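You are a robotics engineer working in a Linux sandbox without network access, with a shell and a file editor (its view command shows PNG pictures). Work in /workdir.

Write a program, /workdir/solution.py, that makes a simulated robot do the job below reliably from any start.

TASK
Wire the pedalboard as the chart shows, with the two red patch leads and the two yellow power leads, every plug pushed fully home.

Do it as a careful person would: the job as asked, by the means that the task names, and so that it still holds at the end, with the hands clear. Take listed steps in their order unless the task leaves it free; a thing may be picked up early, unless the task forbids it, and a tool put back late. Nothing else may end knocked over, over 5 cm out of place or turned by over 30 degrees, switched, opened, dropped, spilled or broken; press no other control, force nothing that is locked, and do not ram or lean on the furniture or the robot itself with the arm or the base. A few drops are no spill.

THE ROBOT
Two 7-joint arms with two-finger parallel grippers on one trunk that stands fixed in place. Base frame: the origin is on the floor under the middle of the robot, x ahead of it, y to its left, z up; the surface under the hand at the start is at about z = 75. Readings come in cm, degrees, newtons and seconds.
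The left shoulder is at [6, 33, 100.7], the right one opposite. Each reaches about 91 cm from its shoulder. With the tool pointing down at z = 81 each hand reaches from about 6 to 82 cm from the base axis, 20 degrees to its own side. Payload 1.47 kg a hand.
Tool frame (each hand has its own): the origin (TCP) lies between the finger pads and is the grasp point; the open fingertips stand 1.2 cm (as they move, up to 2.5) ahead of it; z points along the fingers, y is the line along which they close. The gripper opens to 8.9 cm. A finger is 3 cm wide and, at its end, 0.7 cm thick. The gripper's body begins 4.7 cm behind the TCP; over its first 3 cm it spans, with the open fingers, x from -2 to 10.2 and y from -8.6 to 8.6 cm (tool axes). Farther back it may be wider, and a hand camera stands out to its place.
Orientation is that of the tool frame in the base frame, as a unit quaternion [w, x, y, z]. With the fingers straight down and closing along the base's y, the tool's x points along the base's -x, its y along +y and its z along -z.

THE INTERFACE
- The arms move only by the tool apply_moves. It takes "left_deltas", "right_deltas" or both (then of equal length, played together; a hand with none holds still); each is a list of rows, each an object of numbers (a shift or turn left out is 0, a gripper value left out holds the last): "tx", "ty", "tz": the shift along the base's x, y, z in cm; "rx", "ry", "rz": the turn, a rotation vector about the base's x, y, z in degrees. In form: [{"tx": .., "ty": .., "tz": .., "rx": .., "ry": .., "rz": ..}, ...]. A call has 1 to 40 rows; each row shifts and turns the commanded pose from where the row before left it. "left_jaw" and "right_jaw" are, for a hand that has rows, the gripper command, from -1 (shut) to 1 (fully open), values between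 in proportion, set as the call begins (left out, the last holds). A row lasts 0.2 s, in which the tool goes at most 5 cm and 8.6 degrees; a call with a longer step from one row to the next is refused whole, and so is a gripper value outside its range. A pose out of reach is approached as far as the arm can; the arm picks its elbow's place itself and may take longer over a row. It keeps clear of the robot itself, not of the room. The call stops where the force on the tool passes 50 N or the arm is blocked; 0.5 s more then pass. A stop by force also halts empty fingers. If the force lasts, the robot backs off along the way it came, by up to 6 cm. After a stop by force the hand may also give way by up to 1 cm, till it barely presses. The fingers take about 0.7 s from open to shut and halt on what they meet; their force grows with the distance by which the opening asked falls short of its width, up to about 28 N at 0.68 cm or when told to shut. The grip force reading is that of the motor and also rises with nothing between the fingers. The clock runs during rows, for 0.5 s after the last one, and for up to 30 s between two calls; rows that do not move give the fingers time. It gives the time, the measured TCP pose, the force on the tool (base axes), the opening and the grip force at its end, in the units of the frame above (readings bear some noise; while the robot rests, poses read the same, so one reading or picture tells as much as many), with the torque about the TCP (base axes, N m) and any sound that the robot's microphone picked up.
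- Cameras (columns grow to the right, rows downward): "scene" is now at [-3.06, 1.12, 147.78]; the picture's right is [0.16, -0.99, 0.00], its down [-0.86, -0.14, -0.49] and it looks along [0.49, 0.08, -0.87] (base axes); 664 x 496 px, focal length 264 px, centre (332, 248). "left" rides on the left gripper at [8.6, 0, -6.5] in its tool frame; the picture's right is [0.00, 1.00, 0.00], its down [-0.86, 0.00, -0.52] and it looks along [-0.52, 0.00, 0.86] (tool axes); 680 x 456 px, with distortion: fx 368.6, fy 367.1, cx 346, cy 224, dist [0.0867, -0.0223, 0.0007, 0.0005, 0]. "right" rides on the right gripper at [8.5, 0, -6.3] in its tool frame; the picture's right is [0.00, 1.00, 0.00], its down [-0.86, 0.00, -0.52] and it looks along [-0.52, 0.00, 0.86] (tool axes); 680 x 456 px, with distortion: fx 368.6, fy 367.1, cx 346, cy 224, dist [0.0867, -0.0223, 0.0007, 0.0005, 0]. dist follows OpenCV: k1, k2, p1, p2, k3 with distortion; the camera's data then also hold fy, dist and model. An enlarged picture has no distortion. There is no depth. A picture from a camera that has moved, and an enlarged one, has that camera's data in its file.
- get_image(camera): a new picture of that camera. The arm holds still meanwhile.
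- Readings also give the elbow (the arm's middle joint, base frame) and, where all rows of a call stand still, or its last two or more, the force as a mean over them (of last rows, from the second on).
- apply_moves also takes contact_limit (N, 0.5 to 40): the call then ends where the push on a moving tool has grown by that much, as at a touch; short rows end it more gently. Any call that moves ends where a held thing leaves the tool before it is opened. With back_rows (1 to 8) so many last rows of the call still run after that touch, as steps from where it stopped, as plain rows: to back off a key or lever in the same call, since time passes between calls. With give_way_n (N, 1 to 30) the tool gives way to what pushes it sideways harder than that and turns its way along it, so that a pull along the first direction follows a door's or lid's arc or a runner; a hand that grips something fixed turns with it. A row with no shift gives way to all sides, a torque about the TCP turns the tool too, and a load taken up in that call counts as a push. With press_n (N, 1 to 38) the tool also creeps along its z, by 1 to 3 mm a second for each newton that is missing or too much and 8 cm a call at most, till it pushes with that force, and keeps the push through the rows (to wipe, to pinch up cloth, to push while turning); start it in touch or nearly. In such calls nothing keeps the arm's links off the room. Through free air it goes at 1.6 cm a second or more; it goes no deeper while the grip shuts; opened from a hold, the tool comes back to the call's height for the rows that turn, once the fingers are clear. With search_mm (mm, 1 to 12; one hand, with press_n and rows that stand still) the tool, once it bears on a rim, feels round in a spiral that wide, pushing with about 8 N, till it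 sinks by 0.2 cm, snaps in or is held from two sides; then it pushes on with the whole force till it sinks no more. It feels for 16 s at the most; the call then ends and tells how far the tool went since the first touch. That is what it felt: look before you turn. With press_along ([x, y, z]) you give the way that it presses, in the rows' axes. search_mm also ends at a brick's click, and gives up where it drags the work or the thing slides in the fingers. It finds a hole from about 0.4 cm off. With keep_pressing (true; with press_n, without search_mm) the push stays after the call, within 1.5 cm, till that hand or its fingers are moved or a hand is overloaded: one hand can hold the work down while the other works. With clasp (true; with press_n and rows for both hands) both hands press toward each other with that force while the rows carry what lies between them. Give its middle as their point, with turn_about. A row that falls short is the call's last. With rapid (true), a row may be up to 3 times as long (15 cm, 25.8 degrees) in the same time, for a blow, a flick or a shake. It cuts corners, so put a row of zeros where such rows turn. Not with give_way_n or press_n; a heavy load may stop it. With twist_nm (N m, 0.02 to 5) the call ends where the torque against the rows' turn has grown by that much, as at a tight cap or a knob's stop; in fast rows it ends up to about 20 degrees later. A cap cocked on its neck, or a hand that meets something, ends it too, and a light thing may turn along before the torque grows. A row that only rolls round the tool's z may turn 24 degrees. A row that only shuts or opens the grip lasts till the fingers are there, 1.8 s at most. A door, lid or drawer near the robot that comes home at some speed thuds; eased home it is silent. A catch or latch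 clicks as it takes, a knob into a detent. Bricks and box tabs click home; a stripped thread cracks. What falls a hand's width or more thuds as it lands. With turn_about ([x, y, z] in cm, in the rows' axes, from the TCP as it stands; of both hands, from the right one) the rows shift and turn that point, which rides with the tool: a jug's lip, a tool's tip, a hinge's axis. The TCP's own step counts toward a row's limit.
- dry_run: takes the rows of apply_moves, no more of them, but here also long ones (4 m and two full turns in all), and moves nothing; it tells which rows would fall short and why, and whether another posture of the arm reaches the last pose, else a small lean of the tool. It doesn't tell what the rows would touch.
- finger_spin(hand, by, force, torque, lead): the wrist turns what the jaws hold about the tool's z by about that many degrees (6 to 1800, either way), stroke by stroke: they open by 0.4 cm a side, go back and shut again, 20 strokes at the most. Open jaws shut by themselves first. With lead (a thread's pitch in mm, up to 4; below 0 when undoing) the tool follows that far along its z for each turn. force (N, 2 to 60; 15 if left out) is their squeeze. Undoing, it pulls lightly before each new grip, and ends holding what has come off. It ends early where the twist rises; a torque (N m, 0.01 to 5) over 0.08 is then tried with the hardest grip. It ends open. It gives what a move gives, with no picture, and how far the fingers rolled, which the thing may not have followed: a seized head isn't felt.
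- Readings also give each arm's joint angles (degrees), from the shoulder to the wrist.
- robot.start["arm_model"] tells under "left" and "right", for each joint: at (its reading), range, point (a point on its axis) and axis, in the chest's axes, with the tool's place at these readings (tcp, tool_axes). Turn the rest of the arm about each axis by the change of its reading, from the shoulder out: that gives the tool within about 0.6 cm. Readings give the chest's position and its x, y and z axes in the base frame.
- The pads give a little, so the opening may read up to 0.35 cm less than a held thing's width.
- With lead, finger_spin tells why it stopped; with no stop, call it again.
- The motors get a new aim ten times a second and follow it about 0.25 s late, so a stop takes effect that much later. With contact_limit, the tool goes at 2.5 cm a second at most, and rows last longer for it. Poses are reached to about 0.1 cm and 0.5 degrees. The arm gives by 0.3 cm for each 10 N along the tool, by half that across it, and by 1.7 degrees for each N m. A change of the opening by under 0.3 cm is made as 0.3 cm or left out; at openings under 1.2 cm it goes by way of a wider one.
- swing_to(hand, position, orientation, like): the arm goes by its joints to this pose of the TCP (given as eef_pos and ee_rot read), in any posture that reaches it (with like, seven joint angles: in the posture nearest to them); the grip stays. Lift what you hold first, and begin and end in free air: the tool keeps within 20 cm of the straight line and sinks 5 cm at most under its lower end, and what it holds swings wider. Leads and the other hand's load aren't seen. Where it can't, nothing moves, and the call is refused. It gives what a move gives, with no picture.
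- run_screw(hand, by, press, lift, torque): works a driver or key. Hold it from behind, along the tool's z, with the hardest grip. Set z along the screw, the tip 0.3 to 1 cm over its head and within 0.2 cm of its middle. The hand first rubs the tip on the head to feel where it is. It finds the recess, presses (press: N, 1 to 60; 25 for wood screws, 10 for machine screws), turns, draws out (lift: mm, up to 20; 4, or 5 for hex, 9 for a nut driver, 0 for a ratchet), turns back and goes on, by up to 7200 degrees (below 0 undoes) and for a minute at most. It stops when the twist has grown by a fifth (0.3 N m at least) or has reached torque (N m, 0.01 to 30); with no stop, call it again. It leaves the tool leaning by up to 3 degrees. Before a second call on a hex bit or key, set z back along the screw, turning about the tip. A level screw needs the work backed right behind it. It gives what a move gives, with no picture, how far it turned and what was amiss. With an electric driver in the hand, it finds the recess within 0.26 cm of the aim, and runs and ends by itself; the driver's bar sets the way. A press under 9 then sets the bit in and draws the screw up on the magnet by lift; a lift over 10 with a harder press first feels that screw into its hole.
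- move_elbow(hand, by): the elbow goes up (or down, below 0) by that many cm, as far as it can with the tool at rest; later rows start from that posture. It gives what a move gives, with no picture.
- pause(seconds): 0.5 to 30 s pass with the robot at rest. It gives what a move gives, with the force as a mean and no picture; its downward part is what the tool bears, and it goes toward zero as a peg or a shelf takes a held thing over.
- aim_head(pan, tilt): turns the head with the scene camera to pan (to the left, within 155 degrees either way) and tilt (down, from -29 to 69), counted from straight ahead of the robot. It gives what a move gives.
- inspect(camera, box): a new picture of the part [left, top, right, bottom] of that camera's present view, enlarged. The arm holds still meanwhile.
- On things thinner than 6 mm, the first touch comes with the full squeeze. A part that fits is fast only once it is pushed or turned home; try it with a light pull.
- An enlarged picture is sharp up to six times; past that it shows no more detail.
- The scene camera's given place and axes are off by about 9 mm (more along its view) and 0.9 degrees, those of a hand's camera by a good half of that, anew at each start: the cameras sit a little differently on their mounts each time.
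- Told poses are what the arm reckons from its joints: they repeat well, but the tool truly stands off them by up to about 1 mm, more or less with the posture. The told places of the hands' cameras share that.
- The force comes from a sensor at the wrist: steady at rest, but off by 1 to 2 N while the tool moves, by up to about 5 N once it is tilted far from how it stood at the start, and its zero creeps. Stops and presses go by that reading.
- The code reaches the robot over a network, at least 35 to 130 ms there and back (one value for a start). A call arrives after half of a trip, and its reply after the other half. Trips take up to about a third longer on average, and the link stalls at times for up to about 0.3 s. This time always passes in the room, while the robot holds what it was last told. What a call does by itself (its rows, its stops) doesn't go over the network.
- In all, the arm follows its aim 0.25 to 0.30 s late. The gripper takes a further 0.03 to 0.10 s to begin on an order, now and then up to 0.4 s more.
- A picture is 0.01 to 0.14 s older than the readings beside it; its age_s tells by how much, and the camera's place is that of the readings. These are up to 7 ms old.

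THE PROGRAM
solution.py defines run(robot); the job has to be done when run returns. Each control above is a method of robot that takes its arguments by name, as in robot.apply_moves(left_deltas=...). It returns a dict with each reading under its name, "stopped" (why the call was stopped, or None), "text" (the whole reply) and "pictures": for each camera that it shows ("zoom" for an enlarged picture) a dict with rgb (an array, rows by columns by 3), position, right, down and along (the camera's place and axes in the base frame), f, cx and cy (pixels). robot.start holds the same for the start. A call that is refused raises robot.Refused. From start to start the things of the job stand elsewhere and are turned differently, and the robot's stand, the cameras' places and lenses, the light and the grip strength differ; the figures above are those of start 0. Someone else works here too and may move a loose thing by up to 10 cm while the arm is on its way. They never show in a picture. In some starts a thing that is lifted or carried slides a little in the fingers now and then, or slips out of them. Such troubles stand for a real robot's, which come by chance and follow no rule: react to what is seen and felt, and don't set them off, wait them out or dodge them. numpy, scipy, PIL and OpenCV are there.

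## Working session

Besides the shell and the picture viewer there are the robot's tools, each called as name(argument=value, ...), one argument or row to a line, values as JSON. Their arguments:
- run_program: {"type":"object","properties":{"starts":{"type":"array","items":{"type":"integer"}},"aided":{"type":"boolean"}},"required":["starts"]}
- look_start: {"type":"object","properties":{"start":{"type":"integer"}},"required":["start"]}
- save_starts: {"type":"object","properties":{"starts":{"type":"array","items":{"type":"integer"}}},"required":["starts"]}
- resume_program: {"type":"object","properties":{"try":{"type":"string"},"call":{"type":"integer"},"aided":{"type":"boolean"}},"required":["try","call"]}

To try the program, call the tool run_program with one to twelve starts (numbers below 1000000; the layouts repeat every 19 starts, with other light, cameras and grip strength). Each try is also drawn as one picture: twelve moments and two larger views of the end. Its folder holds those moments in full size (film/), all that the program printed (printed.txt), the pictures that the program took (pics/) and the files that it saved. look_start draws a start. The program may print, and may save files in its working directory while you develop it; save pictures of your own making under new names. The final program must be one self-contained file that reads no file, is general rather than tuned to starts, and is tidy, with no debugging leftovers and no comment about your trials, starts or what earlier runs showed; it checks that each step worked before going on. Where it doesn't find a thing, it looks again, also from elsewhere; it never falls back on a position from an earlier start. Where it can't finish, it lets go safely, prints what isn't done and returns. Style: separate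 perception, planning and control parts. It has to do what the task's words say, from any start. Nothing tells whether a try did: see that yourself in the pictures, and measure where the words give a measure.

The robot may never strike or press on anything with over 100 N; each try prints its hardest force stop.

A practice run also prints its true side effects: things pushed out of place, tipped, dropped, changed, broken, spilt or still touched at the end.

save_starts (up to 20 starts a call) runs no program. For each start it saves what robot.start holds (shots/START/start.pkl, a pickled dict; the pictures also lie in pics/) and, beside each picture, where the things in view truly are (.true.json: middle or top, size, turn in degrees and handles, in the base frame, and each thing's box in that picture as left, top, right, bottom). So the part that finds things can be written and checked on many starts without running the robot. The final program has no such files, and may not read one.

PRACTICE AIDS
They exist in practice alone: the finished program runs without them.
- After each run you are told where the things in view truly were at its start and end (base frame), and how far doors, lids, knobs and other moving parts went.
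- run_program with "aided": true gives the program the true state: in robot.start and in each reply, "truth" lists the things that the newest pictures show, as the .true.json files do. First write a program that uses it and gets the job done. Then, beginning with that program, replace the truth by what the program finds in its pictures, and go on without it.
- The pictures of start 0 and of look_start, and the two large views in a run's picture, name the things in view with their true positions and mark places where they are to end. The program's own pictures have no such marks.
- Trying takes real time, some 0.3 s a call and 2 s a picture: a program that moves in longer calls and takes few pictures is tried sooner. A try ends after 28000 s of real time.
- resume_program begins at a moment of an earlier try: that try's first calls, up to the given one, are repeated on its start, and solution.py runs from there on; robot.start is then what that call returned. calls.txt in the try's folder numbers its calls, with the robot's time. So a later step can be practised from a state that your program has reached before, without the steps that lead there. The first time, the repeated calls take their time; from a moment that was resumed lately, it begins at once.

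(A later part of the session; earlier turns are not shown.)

View /workdir/w/m0.png

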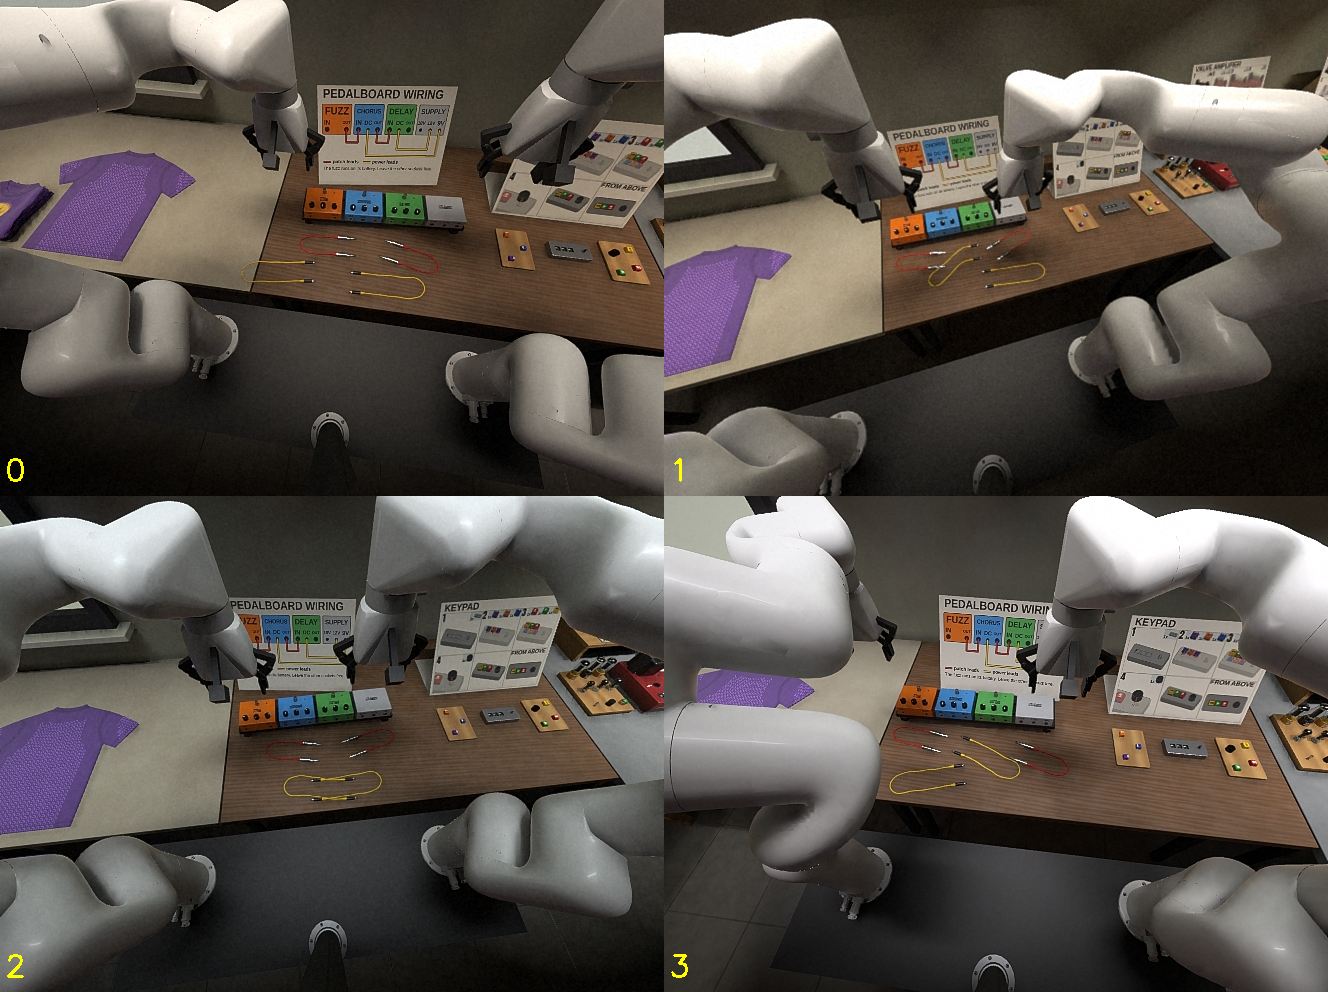

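View /workdir/w/m1.png

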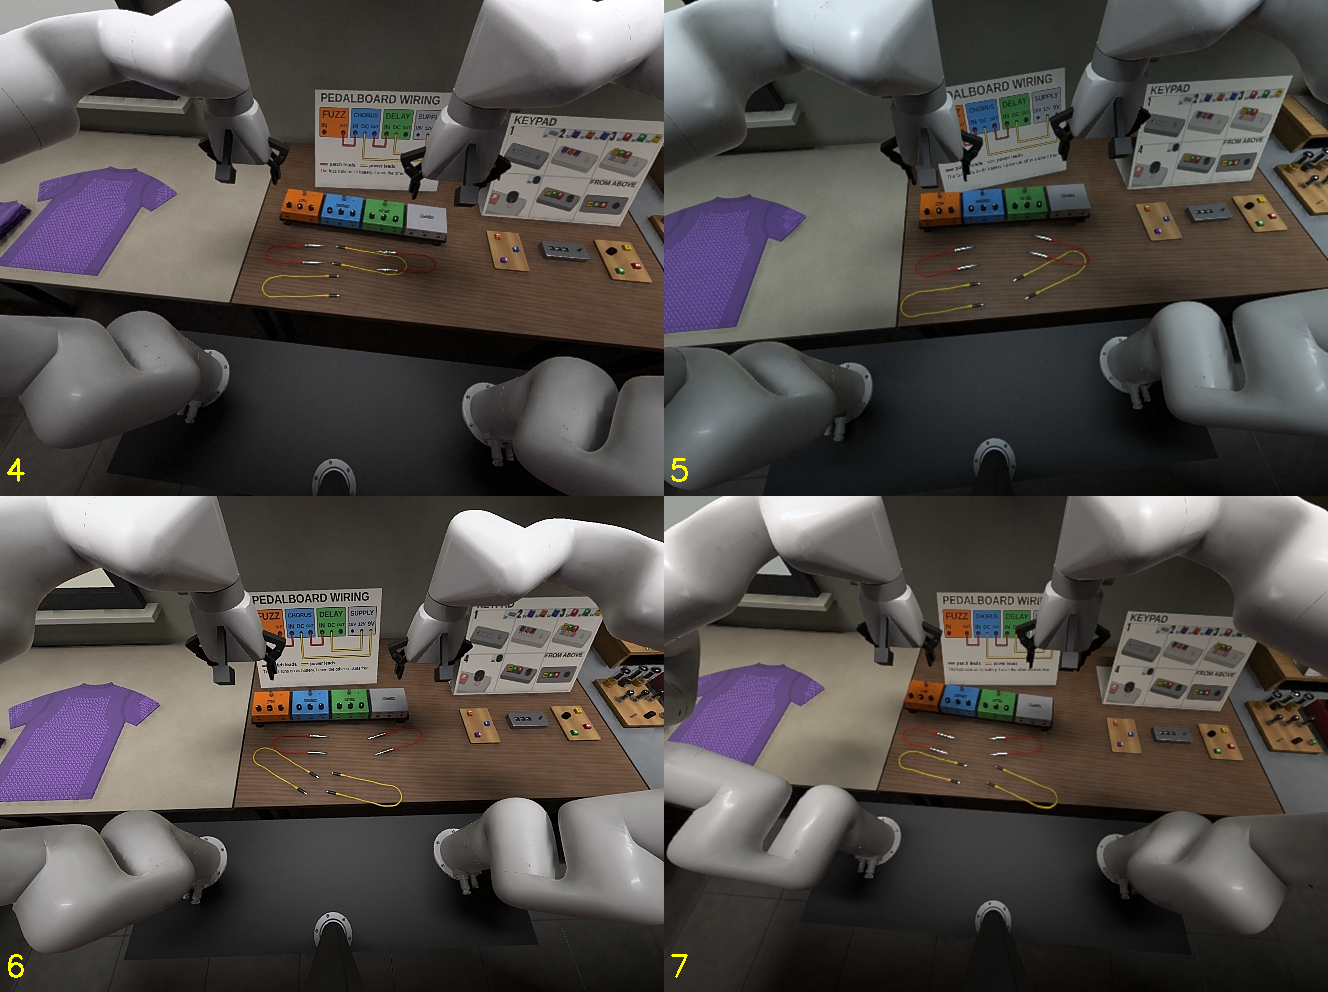

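View /workdir/w/m2.png

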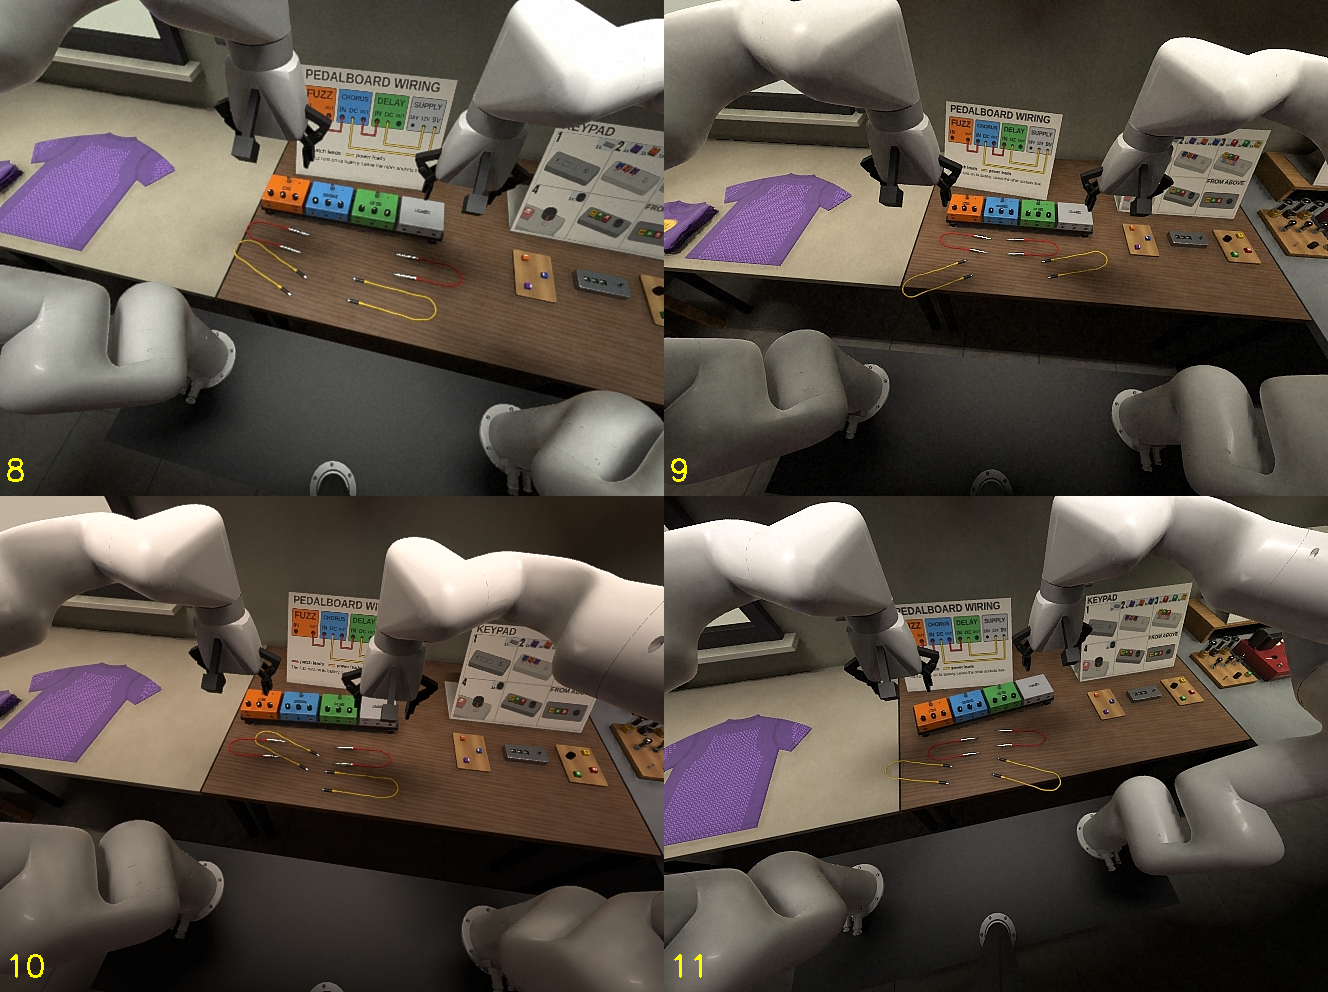

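View /workdir/w/m3.png

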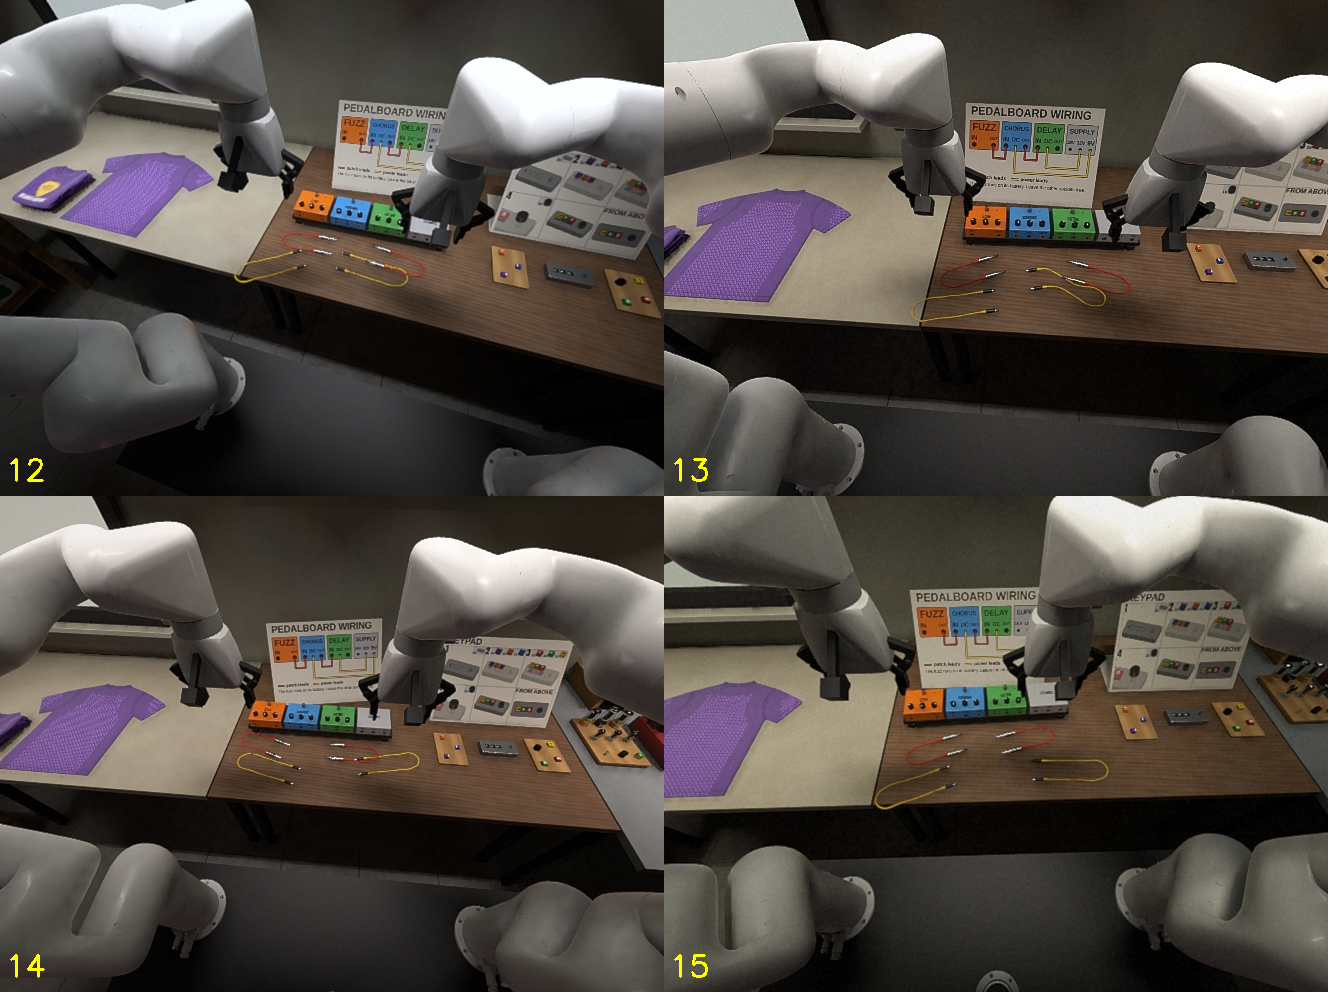

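View /workdir/w/m4.png

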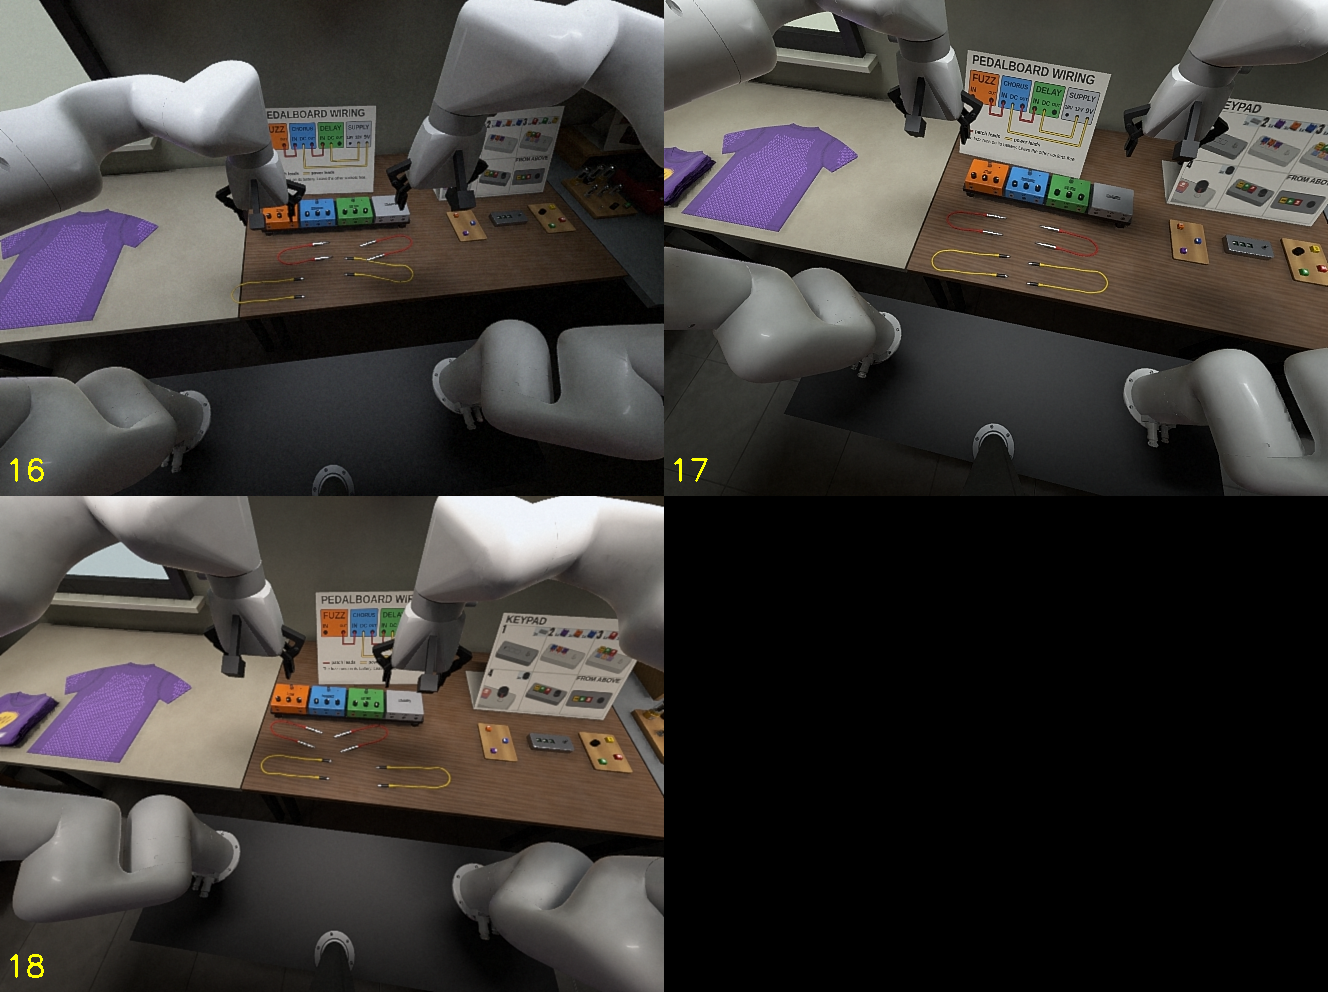

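```bash
cd /workdir; cat > w/lib0.py <<'E'
import numpy as np, pickle, time
from scipy.spatial.transform import Rotation as Rot
def q2R(q): return Rot.from_quat([q[1],q[2],q[3],q[0]]).as_matrix()
def R2q(R):
    q=Rot.from_matrix(R).as_quat(); return [float(q[3]),float(q[0]),float(q[1]),float(q[2])]
DOWN=np.diag([-1.,1,-1])
def rz(a): return Rot.from_euler('z',a,degrees=True).as_matrix()
def ry(a): return Rot.from_euler('y',a,degrees=True).as_matrix()
def rx(a): return Rot.from_euler('x',a,degrees=True).as_matrix()
class B:
    def __init__(s,robot):
        s.r=robot; s.last=robot.start
    def pose(s,h): return np.array(s.last[h+'_eef_pos'],float), q2R(s.last[h+'_ee_rot'])
    def rows(s,h,p,R,step=4,ang=7):
        p0,R0=s.pose(h); d=np.array(p)-p0; w=Rot.from_matrix(R@R0.T).as_rotvec(degrees=True)
        n=max(1,int(np.ceil(max(np.linalg.norm(d)/step,np.linalg.norm(w)/ang))))
        return [dict(zip(['tx','ty','tz','rx','ry','rz'],map(float,np.r_[d,w]/n)))]*n
    def go(s,h,p,R,jaw=None,step=4,ang=7,**k):
        k[h+'_deltas']=s.rows(h,p,R,step,ang)
        if jaw is not None:k[h+'_jaw']=jaw
        s.last=s.r.apply_moves(**k); return s.last
E
cat w/lib0.py > solution.py; cat >> solution.py <<'E'
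def run(robot):
    b=B(robot)
    print(robot.start.keys()); print(robot.start['truth'])
    r=robot.inspect(camera='scene',box=[310,80,470,190]); print(r['text']); print({k:{a:(v if a!='rgb' else v.shape) for a,v in p.items()} for k,p in r['pictures'].items()})
    r=robot.inspect(camera='scene',box=[295,170,475,305])
    r=b.go('left',[35,35,110],DOWN); print(r['text']); print(r['pictures'].keys())
    r=b.go('right',[38,-15,88],ry(-30)@DOWN); print(r['text'])
    t=time.time()
    r=robot.get_image(camera='right'); print(r['text'], time.time()-t)
    r=robot.inspect(camera='right',box=[170,50,510,278]);print({k:{a:(v if a!='rgb' else v.shape) for a,v in p.items()} for k,p in r['pictures'].items()})
    r=b.go('right',[38,0,88],ry(-30)@DOWN); print(r['text'])
    r=robot.get_image(camera='right')
    r=robot.inspect(camera='right',box=[170,50,510,278])
    r=b.go('right',[38,2,84],DOWN); print(r['text'])
    r=robot.get_image(camera='right')
    r=b.go('right',[28,-2,84],DOWN); print(r['text'])
    r=robot.get_image(camera='right')
    r=robot.inspect(camera='right',box=[170,50,510,278])
    print(r['truth'])
E
```

```text
(no output)
```

run_program(
  starts=[0],
  aided=true,
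)

```text
start 0: the program ran to its end; ended at 10 s after 14 calls; force stops 0; side effects: none; picture: runs/002_start0/film.png
truly, at the start (base frame, cm): red patch lead middle [37.6, 11.5, 75.4]; jack plug middle [41.1, 2.5, 75.7], turned -177.0 degrees; jack plug middle [35.1, 2.1, 75.7], turned -177.0 degrees; red patch lead middle [36.2, -21.4, 75.4]; jack plug middle [35.4, -11.8, 75.7], turned -13.0 degrees; jack plug middle [41.3, -13.1, 75.7], turned -13.0 degrees; yellow power lead middle [26.6, 23.4, 75.2]; power plug middle [31.1, 12.5, 75.5], turned -172.0 degrees; power plug middle [25.2, 11.7, 75.5], turned -172.0 degrees; yellow power lead middle [27.3, -14.0, 75.2]; power plug middle [23.8, -2.7, 75.5], turned 3.0 degrees; power plug middle [29.8, -2.4, 75.5], turned 3.0 degrees; pedalboard middle [52.0, -8.0, 79.7], turned -86.0 degrees; purple key switch middle [40.7, -47.8, 76.5], turned -180.0 degrees; orange key switch middle [49.1, -47.8, 76.5], turned -90.0 degrees; wiring chart middle [74.3, -5.1, 88.3], turned -82.0 degrees
truly, at the end (base frame, cm): red patch lead middle [37.6, 11.5, 75.4]; jack plug middle [41.1, 2.5, 75.7], turned -177.0 degrees; jack plug middle [35.1, 2.1, 75.7], turned -177.0 degrees; red patch lead middle [36.2, -21.4, 75.4]; jack plug middle [35.4, -11.8, 75.7], turned -13.0 degrees; jack plug middle [41.3, -13.1, 75.7], turned -13.0 degrees; yellow power lead middle [26.6, 23.4, 75.2]; power plug middle [31.1, 12.5, 75.5], turned -172.0 degrees; power plug middle [25.2, 11.7, 75.5], turned -172.0 degrees; yellow power lead middle [27.3, -14.0, 75.2]; power plug middle [23.8, -2.7, 75.5], turned 3.0 degrees; power plug middle [29.8, -2.4, 75.5], turned 3.0 degrees; pedalboard middle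 [52.0, -8.0, 79.7], turned -86.0 degrees
idth: 8.87
left_finger_force: 0.1
left_joint angles: [51.6, -47.5, -33.1, 125.3, -23.9, 96.5, -155.0]
left_elbow: [-3.29, 49.4, 123.82]
right_eef_pos: [28.01, -1.98, 84.03]
right_ee_rot: [0.001, -0.001, 1.0, 0.001]
right_contact_force: [0.1, 0.3, 0.2]
right_torque: [-0.03, 0.01, 0.0]
right_gripper_width: 8.87
right_finger_force: 0.0
right_joint angles: [81.3, -5.5, -26.8, 145.7, -4.0, 39.1, -122.3]
right_elbow: [8.59, -31.51, 130.3]
right joints allow a turn about the tool's z of: [300.0, -50.0]
chest position: [-0.01, 0.0, 100.7]
chest axes: [[1.0, 0.0, 0.0], [0.0, 1.0, 0.0], [0.0, 0.0, 1.0]]
head pan, tilt: [8.9, 60.6]
[{'name': 'red patch lead', 'centre': [37.6, 11.5, 75.4], 'corners': [[35.7, 15.5, 75.2], [34.9, 5.6, 75.7], [40.9, 6.0, 75.7], [39.1, 15.8, 75.2]], 'top_z': 75.7}, {'name': 'jack plug', 'centre': [41.1, 2.5, 75.7], 'size': [1.4, 1.4, 7.2], 'yaw': -177.0, 'tilt': 90, 'foot_top_z': [75.0, 76.4]}, {'name': 'jack plug', 'centre': [35.1, 2.1, 75.7], 'size': [1.4, 1.4, 7.2], 'yaw': -177.0, 'tilt': 90, 'foot_top_z': [75.0, 76.4]}, {'name': 'red patch lead', 'centre': [36.2, -21.4, 75.4], 'corners': [[33.6, -25.1, 75.2], [36.9, -25.7, 75.2], [40.5, -16.6, 75.7], [34.6, -15.2, 75.7]], 'top_z': 75.7}, {'name': 'jack plug', 'centre': [35.4, -11.8, 75.7], 'size': [1.4, 1.4, 7.2], 'yaw': -13.0, 'tilt': 90, 'foot_top_z': [75.0, 76.4]}, {'name': 'jack plug', 'centre': [41.3, -13.1, 75.7], 'size': [1.4, 1.4, 7.2], 'yaw': -13.0, 'tilt': 90, 'foot_top_z': [75.0, 76.4]}, {'name': 'yellow power lead', 'centre': [26.6, 23.4, 75.2], 'corners': [[23.2, 30.0, 75.2], [24.9, 13.8, 75.5], [30.8, 14.6, 75.5], [27.7, 30.5, 75.2]], 'top_z': 75.5}, {'name': 'power plug', 'centre': [31.1, 12.5, 75.5], 'size': [1.0, 1.0, 4.6], 'yaw': -172.0, 'tilt':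 90, 'foot_top_z': [75.0, 76.0]}, {'name': 'power plug', 'centre': [25.2, 11.7, 75.5], 'size': [1.0, 1.0, 4.6], 'yaw': -172.0, 'tilt': 90, 'foot_top_z': [75.0, 76.0]}, {'name': 'yellow power lead', 'centre': [27.3, -14.0, 75.2], 'corners': [[23.9, -4.9, 75.5], [25.5, -20.9, 75.2], [30.0, -20.9, 75.2], [29.9, -4.6, 75.5]], 'top_z': 75.5}, {'name': 'power plug', 'centre': [23.8, -2.7, 75.5], 'size': [1.0, 1.0, 4.6], 'yaw': 3.0, 'tilt': 90, 'foot_top_z': [75.0, 76.0]}, {'name': 'power plug', 'centre': [29.8, -2.4, 75.5], 'size': [1.0, 1.0, 4.6], 'yaw': 3.0, 'tilt': 90, 'foot_top_z': [75.0, 76.0]}, {'name': 'pedalboard', 'centre': [52.0, -8.0, 79.7], 'size': [50.8, 12.2, 9.4], 'yaw': -86.0, 'tilt': 0, 'foot_top_z': [75.0, 84.4]}]
```

```bash
cd /workdir; ls -R runs/002_start0; cat runs/002_start0/calls.txt; head -c 9000 runs/002_start0/printed.txt | tail -c 6500
```

```text
runs/002_start0:
calls.txt
film
film.png
pics
printed.txt
solution.py

runs/002_start0/film:
00_0s.png
01_0s.png
02_0s.png
03_6s.png
04_6s.png
05_6s.png
06_6s.png
07_6s.png
08_6s.png
09_10s.png
10_10s.png
11_10s.png

runs/002_start0/pics:
000_left.json
000_left.png
000_right.json
000_right.png
000_scene.json
000_scene.png
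001_zoom.json
001_zoom.png
002_zoom.json
002_zoom.png
005_right.json
005_right.png
006_zoom.json
006_zoom.png
009_right.json
009_right.png
010_zoom.json
010_zoom.png
012_right.json
012_right.png
014_right.json
014_right.png
015_zoom.json
015_zoom.png
1 0.1 s inspect
2 0.1 s inspect
3 1.9 s apply_moves
4 3.9 s apply_moves
5 4.0 s get_image
6 4.0 s inspect
7 6.2 s apply_moves
8 6.3 s get_image
9 6.3 s inspect
10 8.7 s apply_moves
11 8.8 s get_image
12 10.2 s apply_moves
13 10.2 s get_image
14 10.2 s inspect
 [1.6, 1.6, 1.8], 'yaw': -90.0, 'tilt': 0, 'foot_top_z': [75.6, 77.5]}, {'name': 'wiring chart', 'centre': [74.3, -5.1, 88.3], 'size': [42.0, 19.3, 26.5], 'yaw': -82.0, 'tilt': 0, 'foot_top_z': [75.0, 101.5]}]
4.15 times; it has an f, cx and cy of its own
{'zoom': {'position': array([ -3.06,   1.12, 147.78]), 'right': array([ 0.155 , -0.9879,  0.    ]), 'down': array([-0.8604, -0.135 , -0.4914]), 'along': array([ 0.4854,  0.0762, -0.8709]), 'f': 1094.9, 'cx': 91.3, 'cy': 717.0, 'age_s': 0.045, 'rgb': (496, 664, 3)}}
t: 1.9
left_eef_pos: [34.95, 35.02, 110.0]
left_ee_rot: [0.001, 0.0, 1.0, -0.001]
left_contact_force: [0.3, -0.2, -0.4]
left_torque: [0.03, 0.05, 0.0]
left_gripper_width: 8.87
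left_finger_force: 0.0
left_joint angles: [51.5, -47.7, -33.1, 125.4, -23.9, 96.5, -155.0]
left_elbow: [-3.4, 49.41, 123.71]
right_eef_pos: [38.12, -26.35, 111.81]
right_ee_rot: [0.0, -0.001, 1.0, 0.0]
right_contact_force: [0.0, 0.3, 0.1]
right_torque: [-0.05, 0.0, 0.0]
right_gripper_width: 8.87
right_finger_force: 0.0
right_joint angles: [76.8, -43.3, -40.1, 116.7, -26.5, 98.1, -138.9]
right_elbow: [5.41, -50.49, 124.81]
left joints allow a turn about the tool's z of: [80.0, -360.0]
chest position: [-0.01, 0.0, 100.7]
chest axes: [[1.0, 0.0001, 0.0], [-0.0001, 1.0, 0.0], [0.0, 0.0, 1.0]]
head pan, tilt: [8.9, 60.6]
dict_keys([])
t: 3.9
left_eef_pos: [34.99, 34.97, 110.0]
left_ee_rot: [0.0, 0.0, 1.0, 0.0]
left_contact_force: [0.0, 0.0, 0.0]
left_torque: [0.0, 0.0, 0.0]
left_gripper_width: 8.87
left_finger_force: 0.0
left_joint angles: [51.6, -47.4, -33.1, 125.3, -23.9, 96.5, -155.0]
left_elbow: [-3.29, 49.4, 123.82]
right_eef_pos: [37.92, -15.04, 88.04]
right_ee_rot: [0.26, 0.002, 0.965, -0.004]
right_contact_force: [0.0, -0.4, 0.7]
right_torque: [0.05, 0.05, 0.03]
right_gripper_width: 8.87
right_finger_force: 0.1
right_joint angles: [69.1, -29.1, -37.1, 161.2, -69.2, 35.3, -91.5]
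right_elbow: [5.2, -44.0, 128.28]
right joints allow a turn about the tool's z of: [360.0, -90.0]
chest position: [-0.01, -0.01, 100.7]
chest axes: [[1.0, 0.0, 0.0], [0.0, 1.0, 0.0001], [0.0, -0.0001, 1.0]]
head pan, tilt: [8.9, 60.6]
taken 1.2746989727020264
{'zoom': {'position': array([ 27.34, -14.92,  89.29]), 'right': array([ 0.0033,  1.    , -0.0065]), 'down': array([0.4791, 0.004 , 0.8777]), 'along': array([ 0.8777, -0.006 , -0.4791]), 'f': 742.9, 'cx': 351.6, 'cy': 346.3, 'age_s': 0.035, 'rgb': (455, 680, 3)}}
t: 6.2
left_eef_pos: [34.99, 34.97, 110.0]
left_ee_rot: [0.0, 0.0, 1.0, 0.0]
left_contact_force: [0.0, 0.0, 0.0]
left_torque: [0.0, 0.0, 0.0]
left_gripper_width: 8.87
left_finger_force: 0.1
left_joint angles: [51.6, -47.5, -33.1, 125.3, -23.9, 96.5, -155.0]
left_elbow: [-3.29, 49.4, 123.82]
right_eef_pos: [38.1, -0.03, 87.94]
right_ee_rot: [0.26, -0.001, 0.966, 0.002]
right_contact_force: [0.1, -0.3, 0.4]
right_torque: [0.03, 0.05, 0.02]
right_gripper_width: 8.87
right_finger_force: 0.0
right_joint angles: [81.0, -2.9, -29.4, 141.4, -51.7, 31.7, -85.9]
right_elbow: [9.0, -30.39, 130.18]
right joints allow a turn about the tool's z of: [260.0, -90.0]
chest position: [-0.01, 0.0, 100.7]
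chest axes: [[1.0, 0.0, 0.0], [0.0, 1.0, 0.0], [0.0, 0.0, 1.0]]
head pan, tilt: [8.9, 60.6]
t: 8.7
left_eef_pos: [34.99, 34.98, 110.0]
left_ee_rot: [0.0, 0.0, 1.0, 0.0]
left_contact_force: [-0.2, -0.1, -0.2]
left_torque: [0.02, -0.02, 0.0]
left_gripper_width: 8.87
left_finger_force: 0.0
left_joint angles: [51.6, -47.5, -33.1, 125.3, -23.9, 96.5, -155.0]
left_elbow: [-3.29, 49.4, 123.82]
right_eef_pos: [37.93, 2.08, 83.99]
right_ee_rot: [-0.003, 0.0, 1.0, 0.001]
right_contact_force: [0.0, -0.1, 0.1]
right_torque: [0.01, 0.0, 0.0]
right_gripper_width: 8.87
right_finger_force: 0.1
right_joint angles: [77.1, 12.9, -30.1, 125.6, 9.7, 43.7, -139.5]
right_elbow: [11.01, -22.9, 128.2]
right joints allow a turn about the tool's z of: [350.0, -40.0]
chest position: [-0.01, 0.0, 100.7]
chest axes: [[1.0, 0.0, 0.0], [0.0, 1.0, 0.0], [0.0, 0.0, 1.0]]
head pan, tilt: [8.9, 60.6]
t: 10.2
left_eef_pos: [34.99, 34.97, 110.0]
left_ee_rot: [0.0, 0.0, 1.0, 0.0]
left_contact_force: [0.1, 0.0, -0.1]
left_torque: [0.0, 0.02, 0.0]
left_gripper_width: 8.87
left_finger_force: 0.1
left_joint angles: [51.6, -47.5, -33.1, 125.3, -23.9, 96.5, -155.0]
left_elbow: [-3.29, 49.4, 123.82]
right_eef_pos: [28.01, -1.98, 84.03]
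right_ee_rot: [0.001, -0.001, 1.0, 0.001]
right_contact_force: [0.1, 0.3, 0.2]
right_torque: [-0.03, 0.01, 0.0]
right_gripper_width: 8.87
right_finger_force: 0.0
right_joint angles: [81.3, -5.5, -26.8, 145.7, -4.0, 39.1, -122.3]
right_elbow: [8.59, -31.51, 130.3]
right joints allow a turn about the tool's z of: [300.0, -50.0]
chest position: [-0.01, 0.0, 100.7]
chest axes: [[1.0, 0.0, 0.0], [0.0, 1.0, 0.0], [0.0, 0.0, 1.0]]
head pan, tilt: [8.9, 60.6]
[{'name': 'red patch lead', 'centre': [37.6, 11.5, 75.4], 'corners': [[35.7, 15.5, 75.2], [34.9, 5.6, 75.7], [40.9, 6.0, 75.7], [39.1, 15.8, 75.2]], 'top_z': 75.7}, {'name': 'jack plug', 'centre': [41.1, 2.5, 75.7], 'size': [1.4, 1.4, 7.2], 'yaw': -177.0, 'tilt': 90, 'foot_top_z': [75.0, 76.4]}, {'name': 'jack plug', 'centre': [35.1, 2.1, 75.7], 'size': [1.4, 1.4, 7.2], 'yaw': -177.0, 'tilt': 90, 'foot_top_z': [75.0, 76.4]}, {'name': 'red patch lead', 'centre': [36.2, -21.4, 75.4], 'corners': [[33.6, -25.1, 75.2], [36.9, -25.7, 75.2], [40.5, -16.6, 75.7], [34.6, -15.2, 75.7]], 'top_z': 75.7}, {'name': 'jack plug', 'centre': [35.4, -11.8, 75.7], 'size': [1.4, 1.4, 7.2], 'yaw': -13.0, 'tilt': 90, 'foot_top_z': [75.0, 76.4]}, {'name': 'jack plug', 'centre': [41.3, -13.1, 75.7], 'size': [1.4, 1.4, 7.2], 'yaw': -13.0, 'tilt': 90, 'foot_top_z': [75.0, 76.4]}, {'name': 'yellow power lead', 'centre': [26.6, 23.4, 75.2], 'corners': [[23.2, 30.0, 75.2], [24.9, 13.8, 75.5], [30.8, 14.6, 75.5], [27.7, 30.5, 75.2]], 'top_z': 75.5}, {'name': 'power plug', 'centre': [31.1, 12.5, 75.5], 'size': [1.0, 1.0, 4.6], 'yaw': -172.0, 'tilt': 90, 'foot_top_z': [75.0, 76.0]}, {'name': 'power plug', 'centre': [25.2, 11.7, 75.5], 'size': [1.0, 1.0, 4.6], 'yaw': -172.0, 'tilt': 90, 'foot_top_z': [75.0, 76.0]}, {'name': 'yellow power lead', 'centre': [27.3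, -14.0, 75.2], 'corners': [[23.9, -4.9, 75.5], [25.5, -20.9, 75.2], [30.0, -20.9, 75.2], [29.9, -4.6, 75.5]], 'top_z': 75.5}, {'name': 'power plug', 'centre': [23.8, -2.7, 75.5], 'size': [1.0, 1.0, 4.6], 'yaw': 3.0, 'tilt': 90, 'foot_top_z': [75.0, 76.0]}, {'name': 'power plug', 'centre': [29.8, -2.4, 75.5], 'size': [1.0, 1.0, 4.6], 'yaw': 3.0, 'tilt': 90, 'foot_top_z
```

View /workdir/runs/002_start0/film.png

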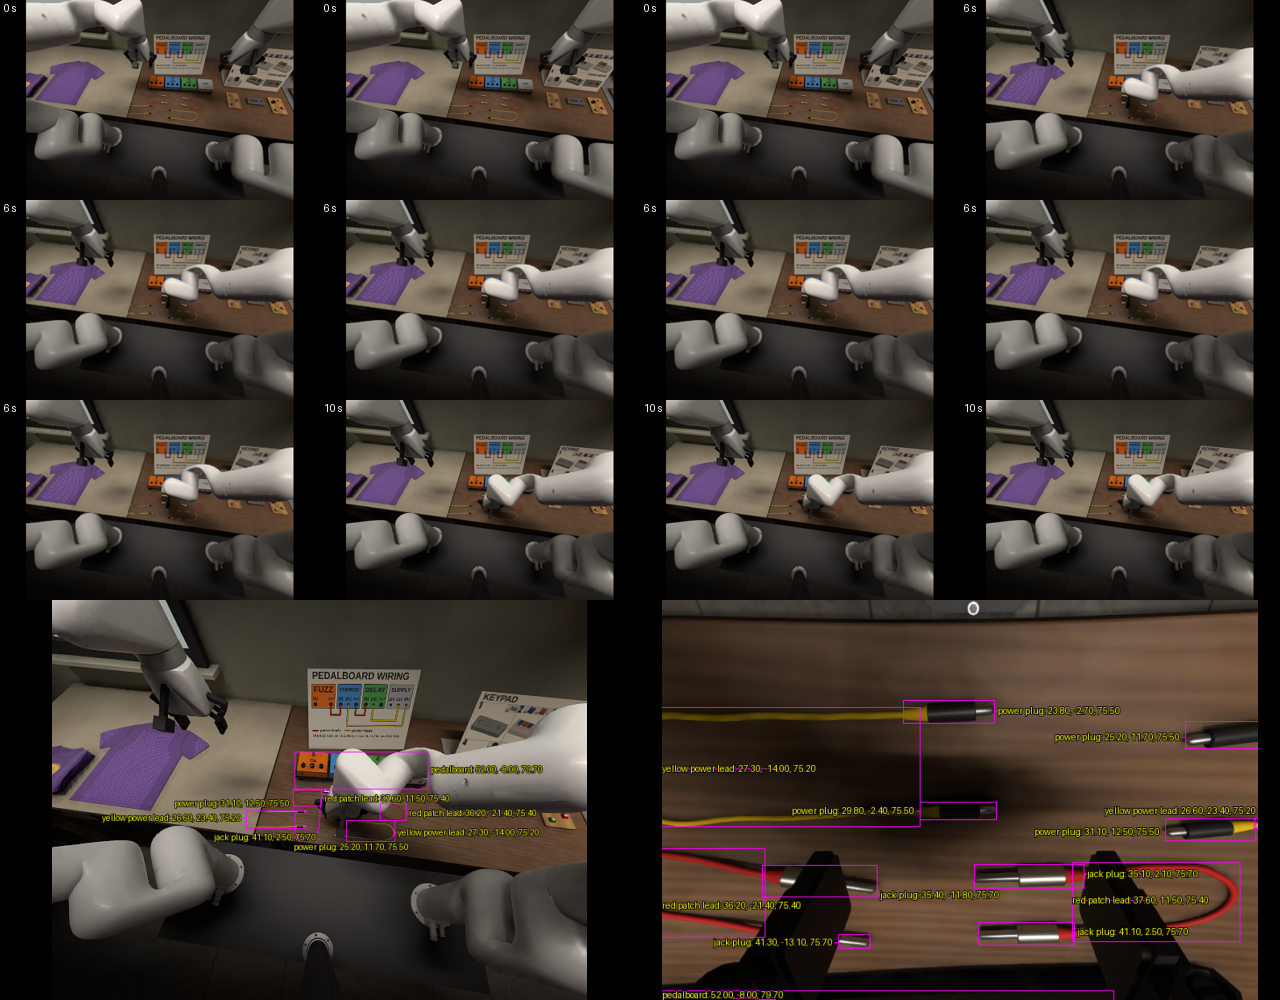

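```bash
cd /workdir; cat > w/tile.py <<'E'
import sys, cv2, numpy as np
# usage: tile.py out cols scale files...
out,cols,sc=sys.argv[1],int(sys.argv[2]),float(sys.argv[3])
ims=[]
for f in sys.argv[4:]:
    im=cv2.imread(f)
    im=cv2.resize(im,None,fx=sc,fy=sc,interpolation=cv2.INTER_AREA if sc<1 else cv2.INTER_CUBIC)
    cv2.putText(im,'/'.join(f.split('/')[-3::2]),(3,12),0,0.4,(0,255,255),1)
    ims.append(im)
H=max(i.shape[0] for i in ims);W=max(i.shape[1] for i in ims)
rows=(len(ims)+cols-1)//cols
o=np.zeros((rows*H,cols*W,3),np.uint8)
for k,i in enumerate(ims): o[k//cols*H:k//cols*H+i.shape[0],k%cols*W:k%cols*W+i.shape[1]]=i
cv2.imwrite(out,o)
E
P=runs/002_start0/pics; python3 w/tile.py w/t.png 2 1 $P/001_zoom.png $P/002_zoom.png $P/005_right.png $P/006_zoom.png $P/009_right.png $P/010_zoom.png; python3 w/tile.py w/t2.png 2 1 $P/012_right.png $P/015_zoom.png
```

```text
(no output)
```

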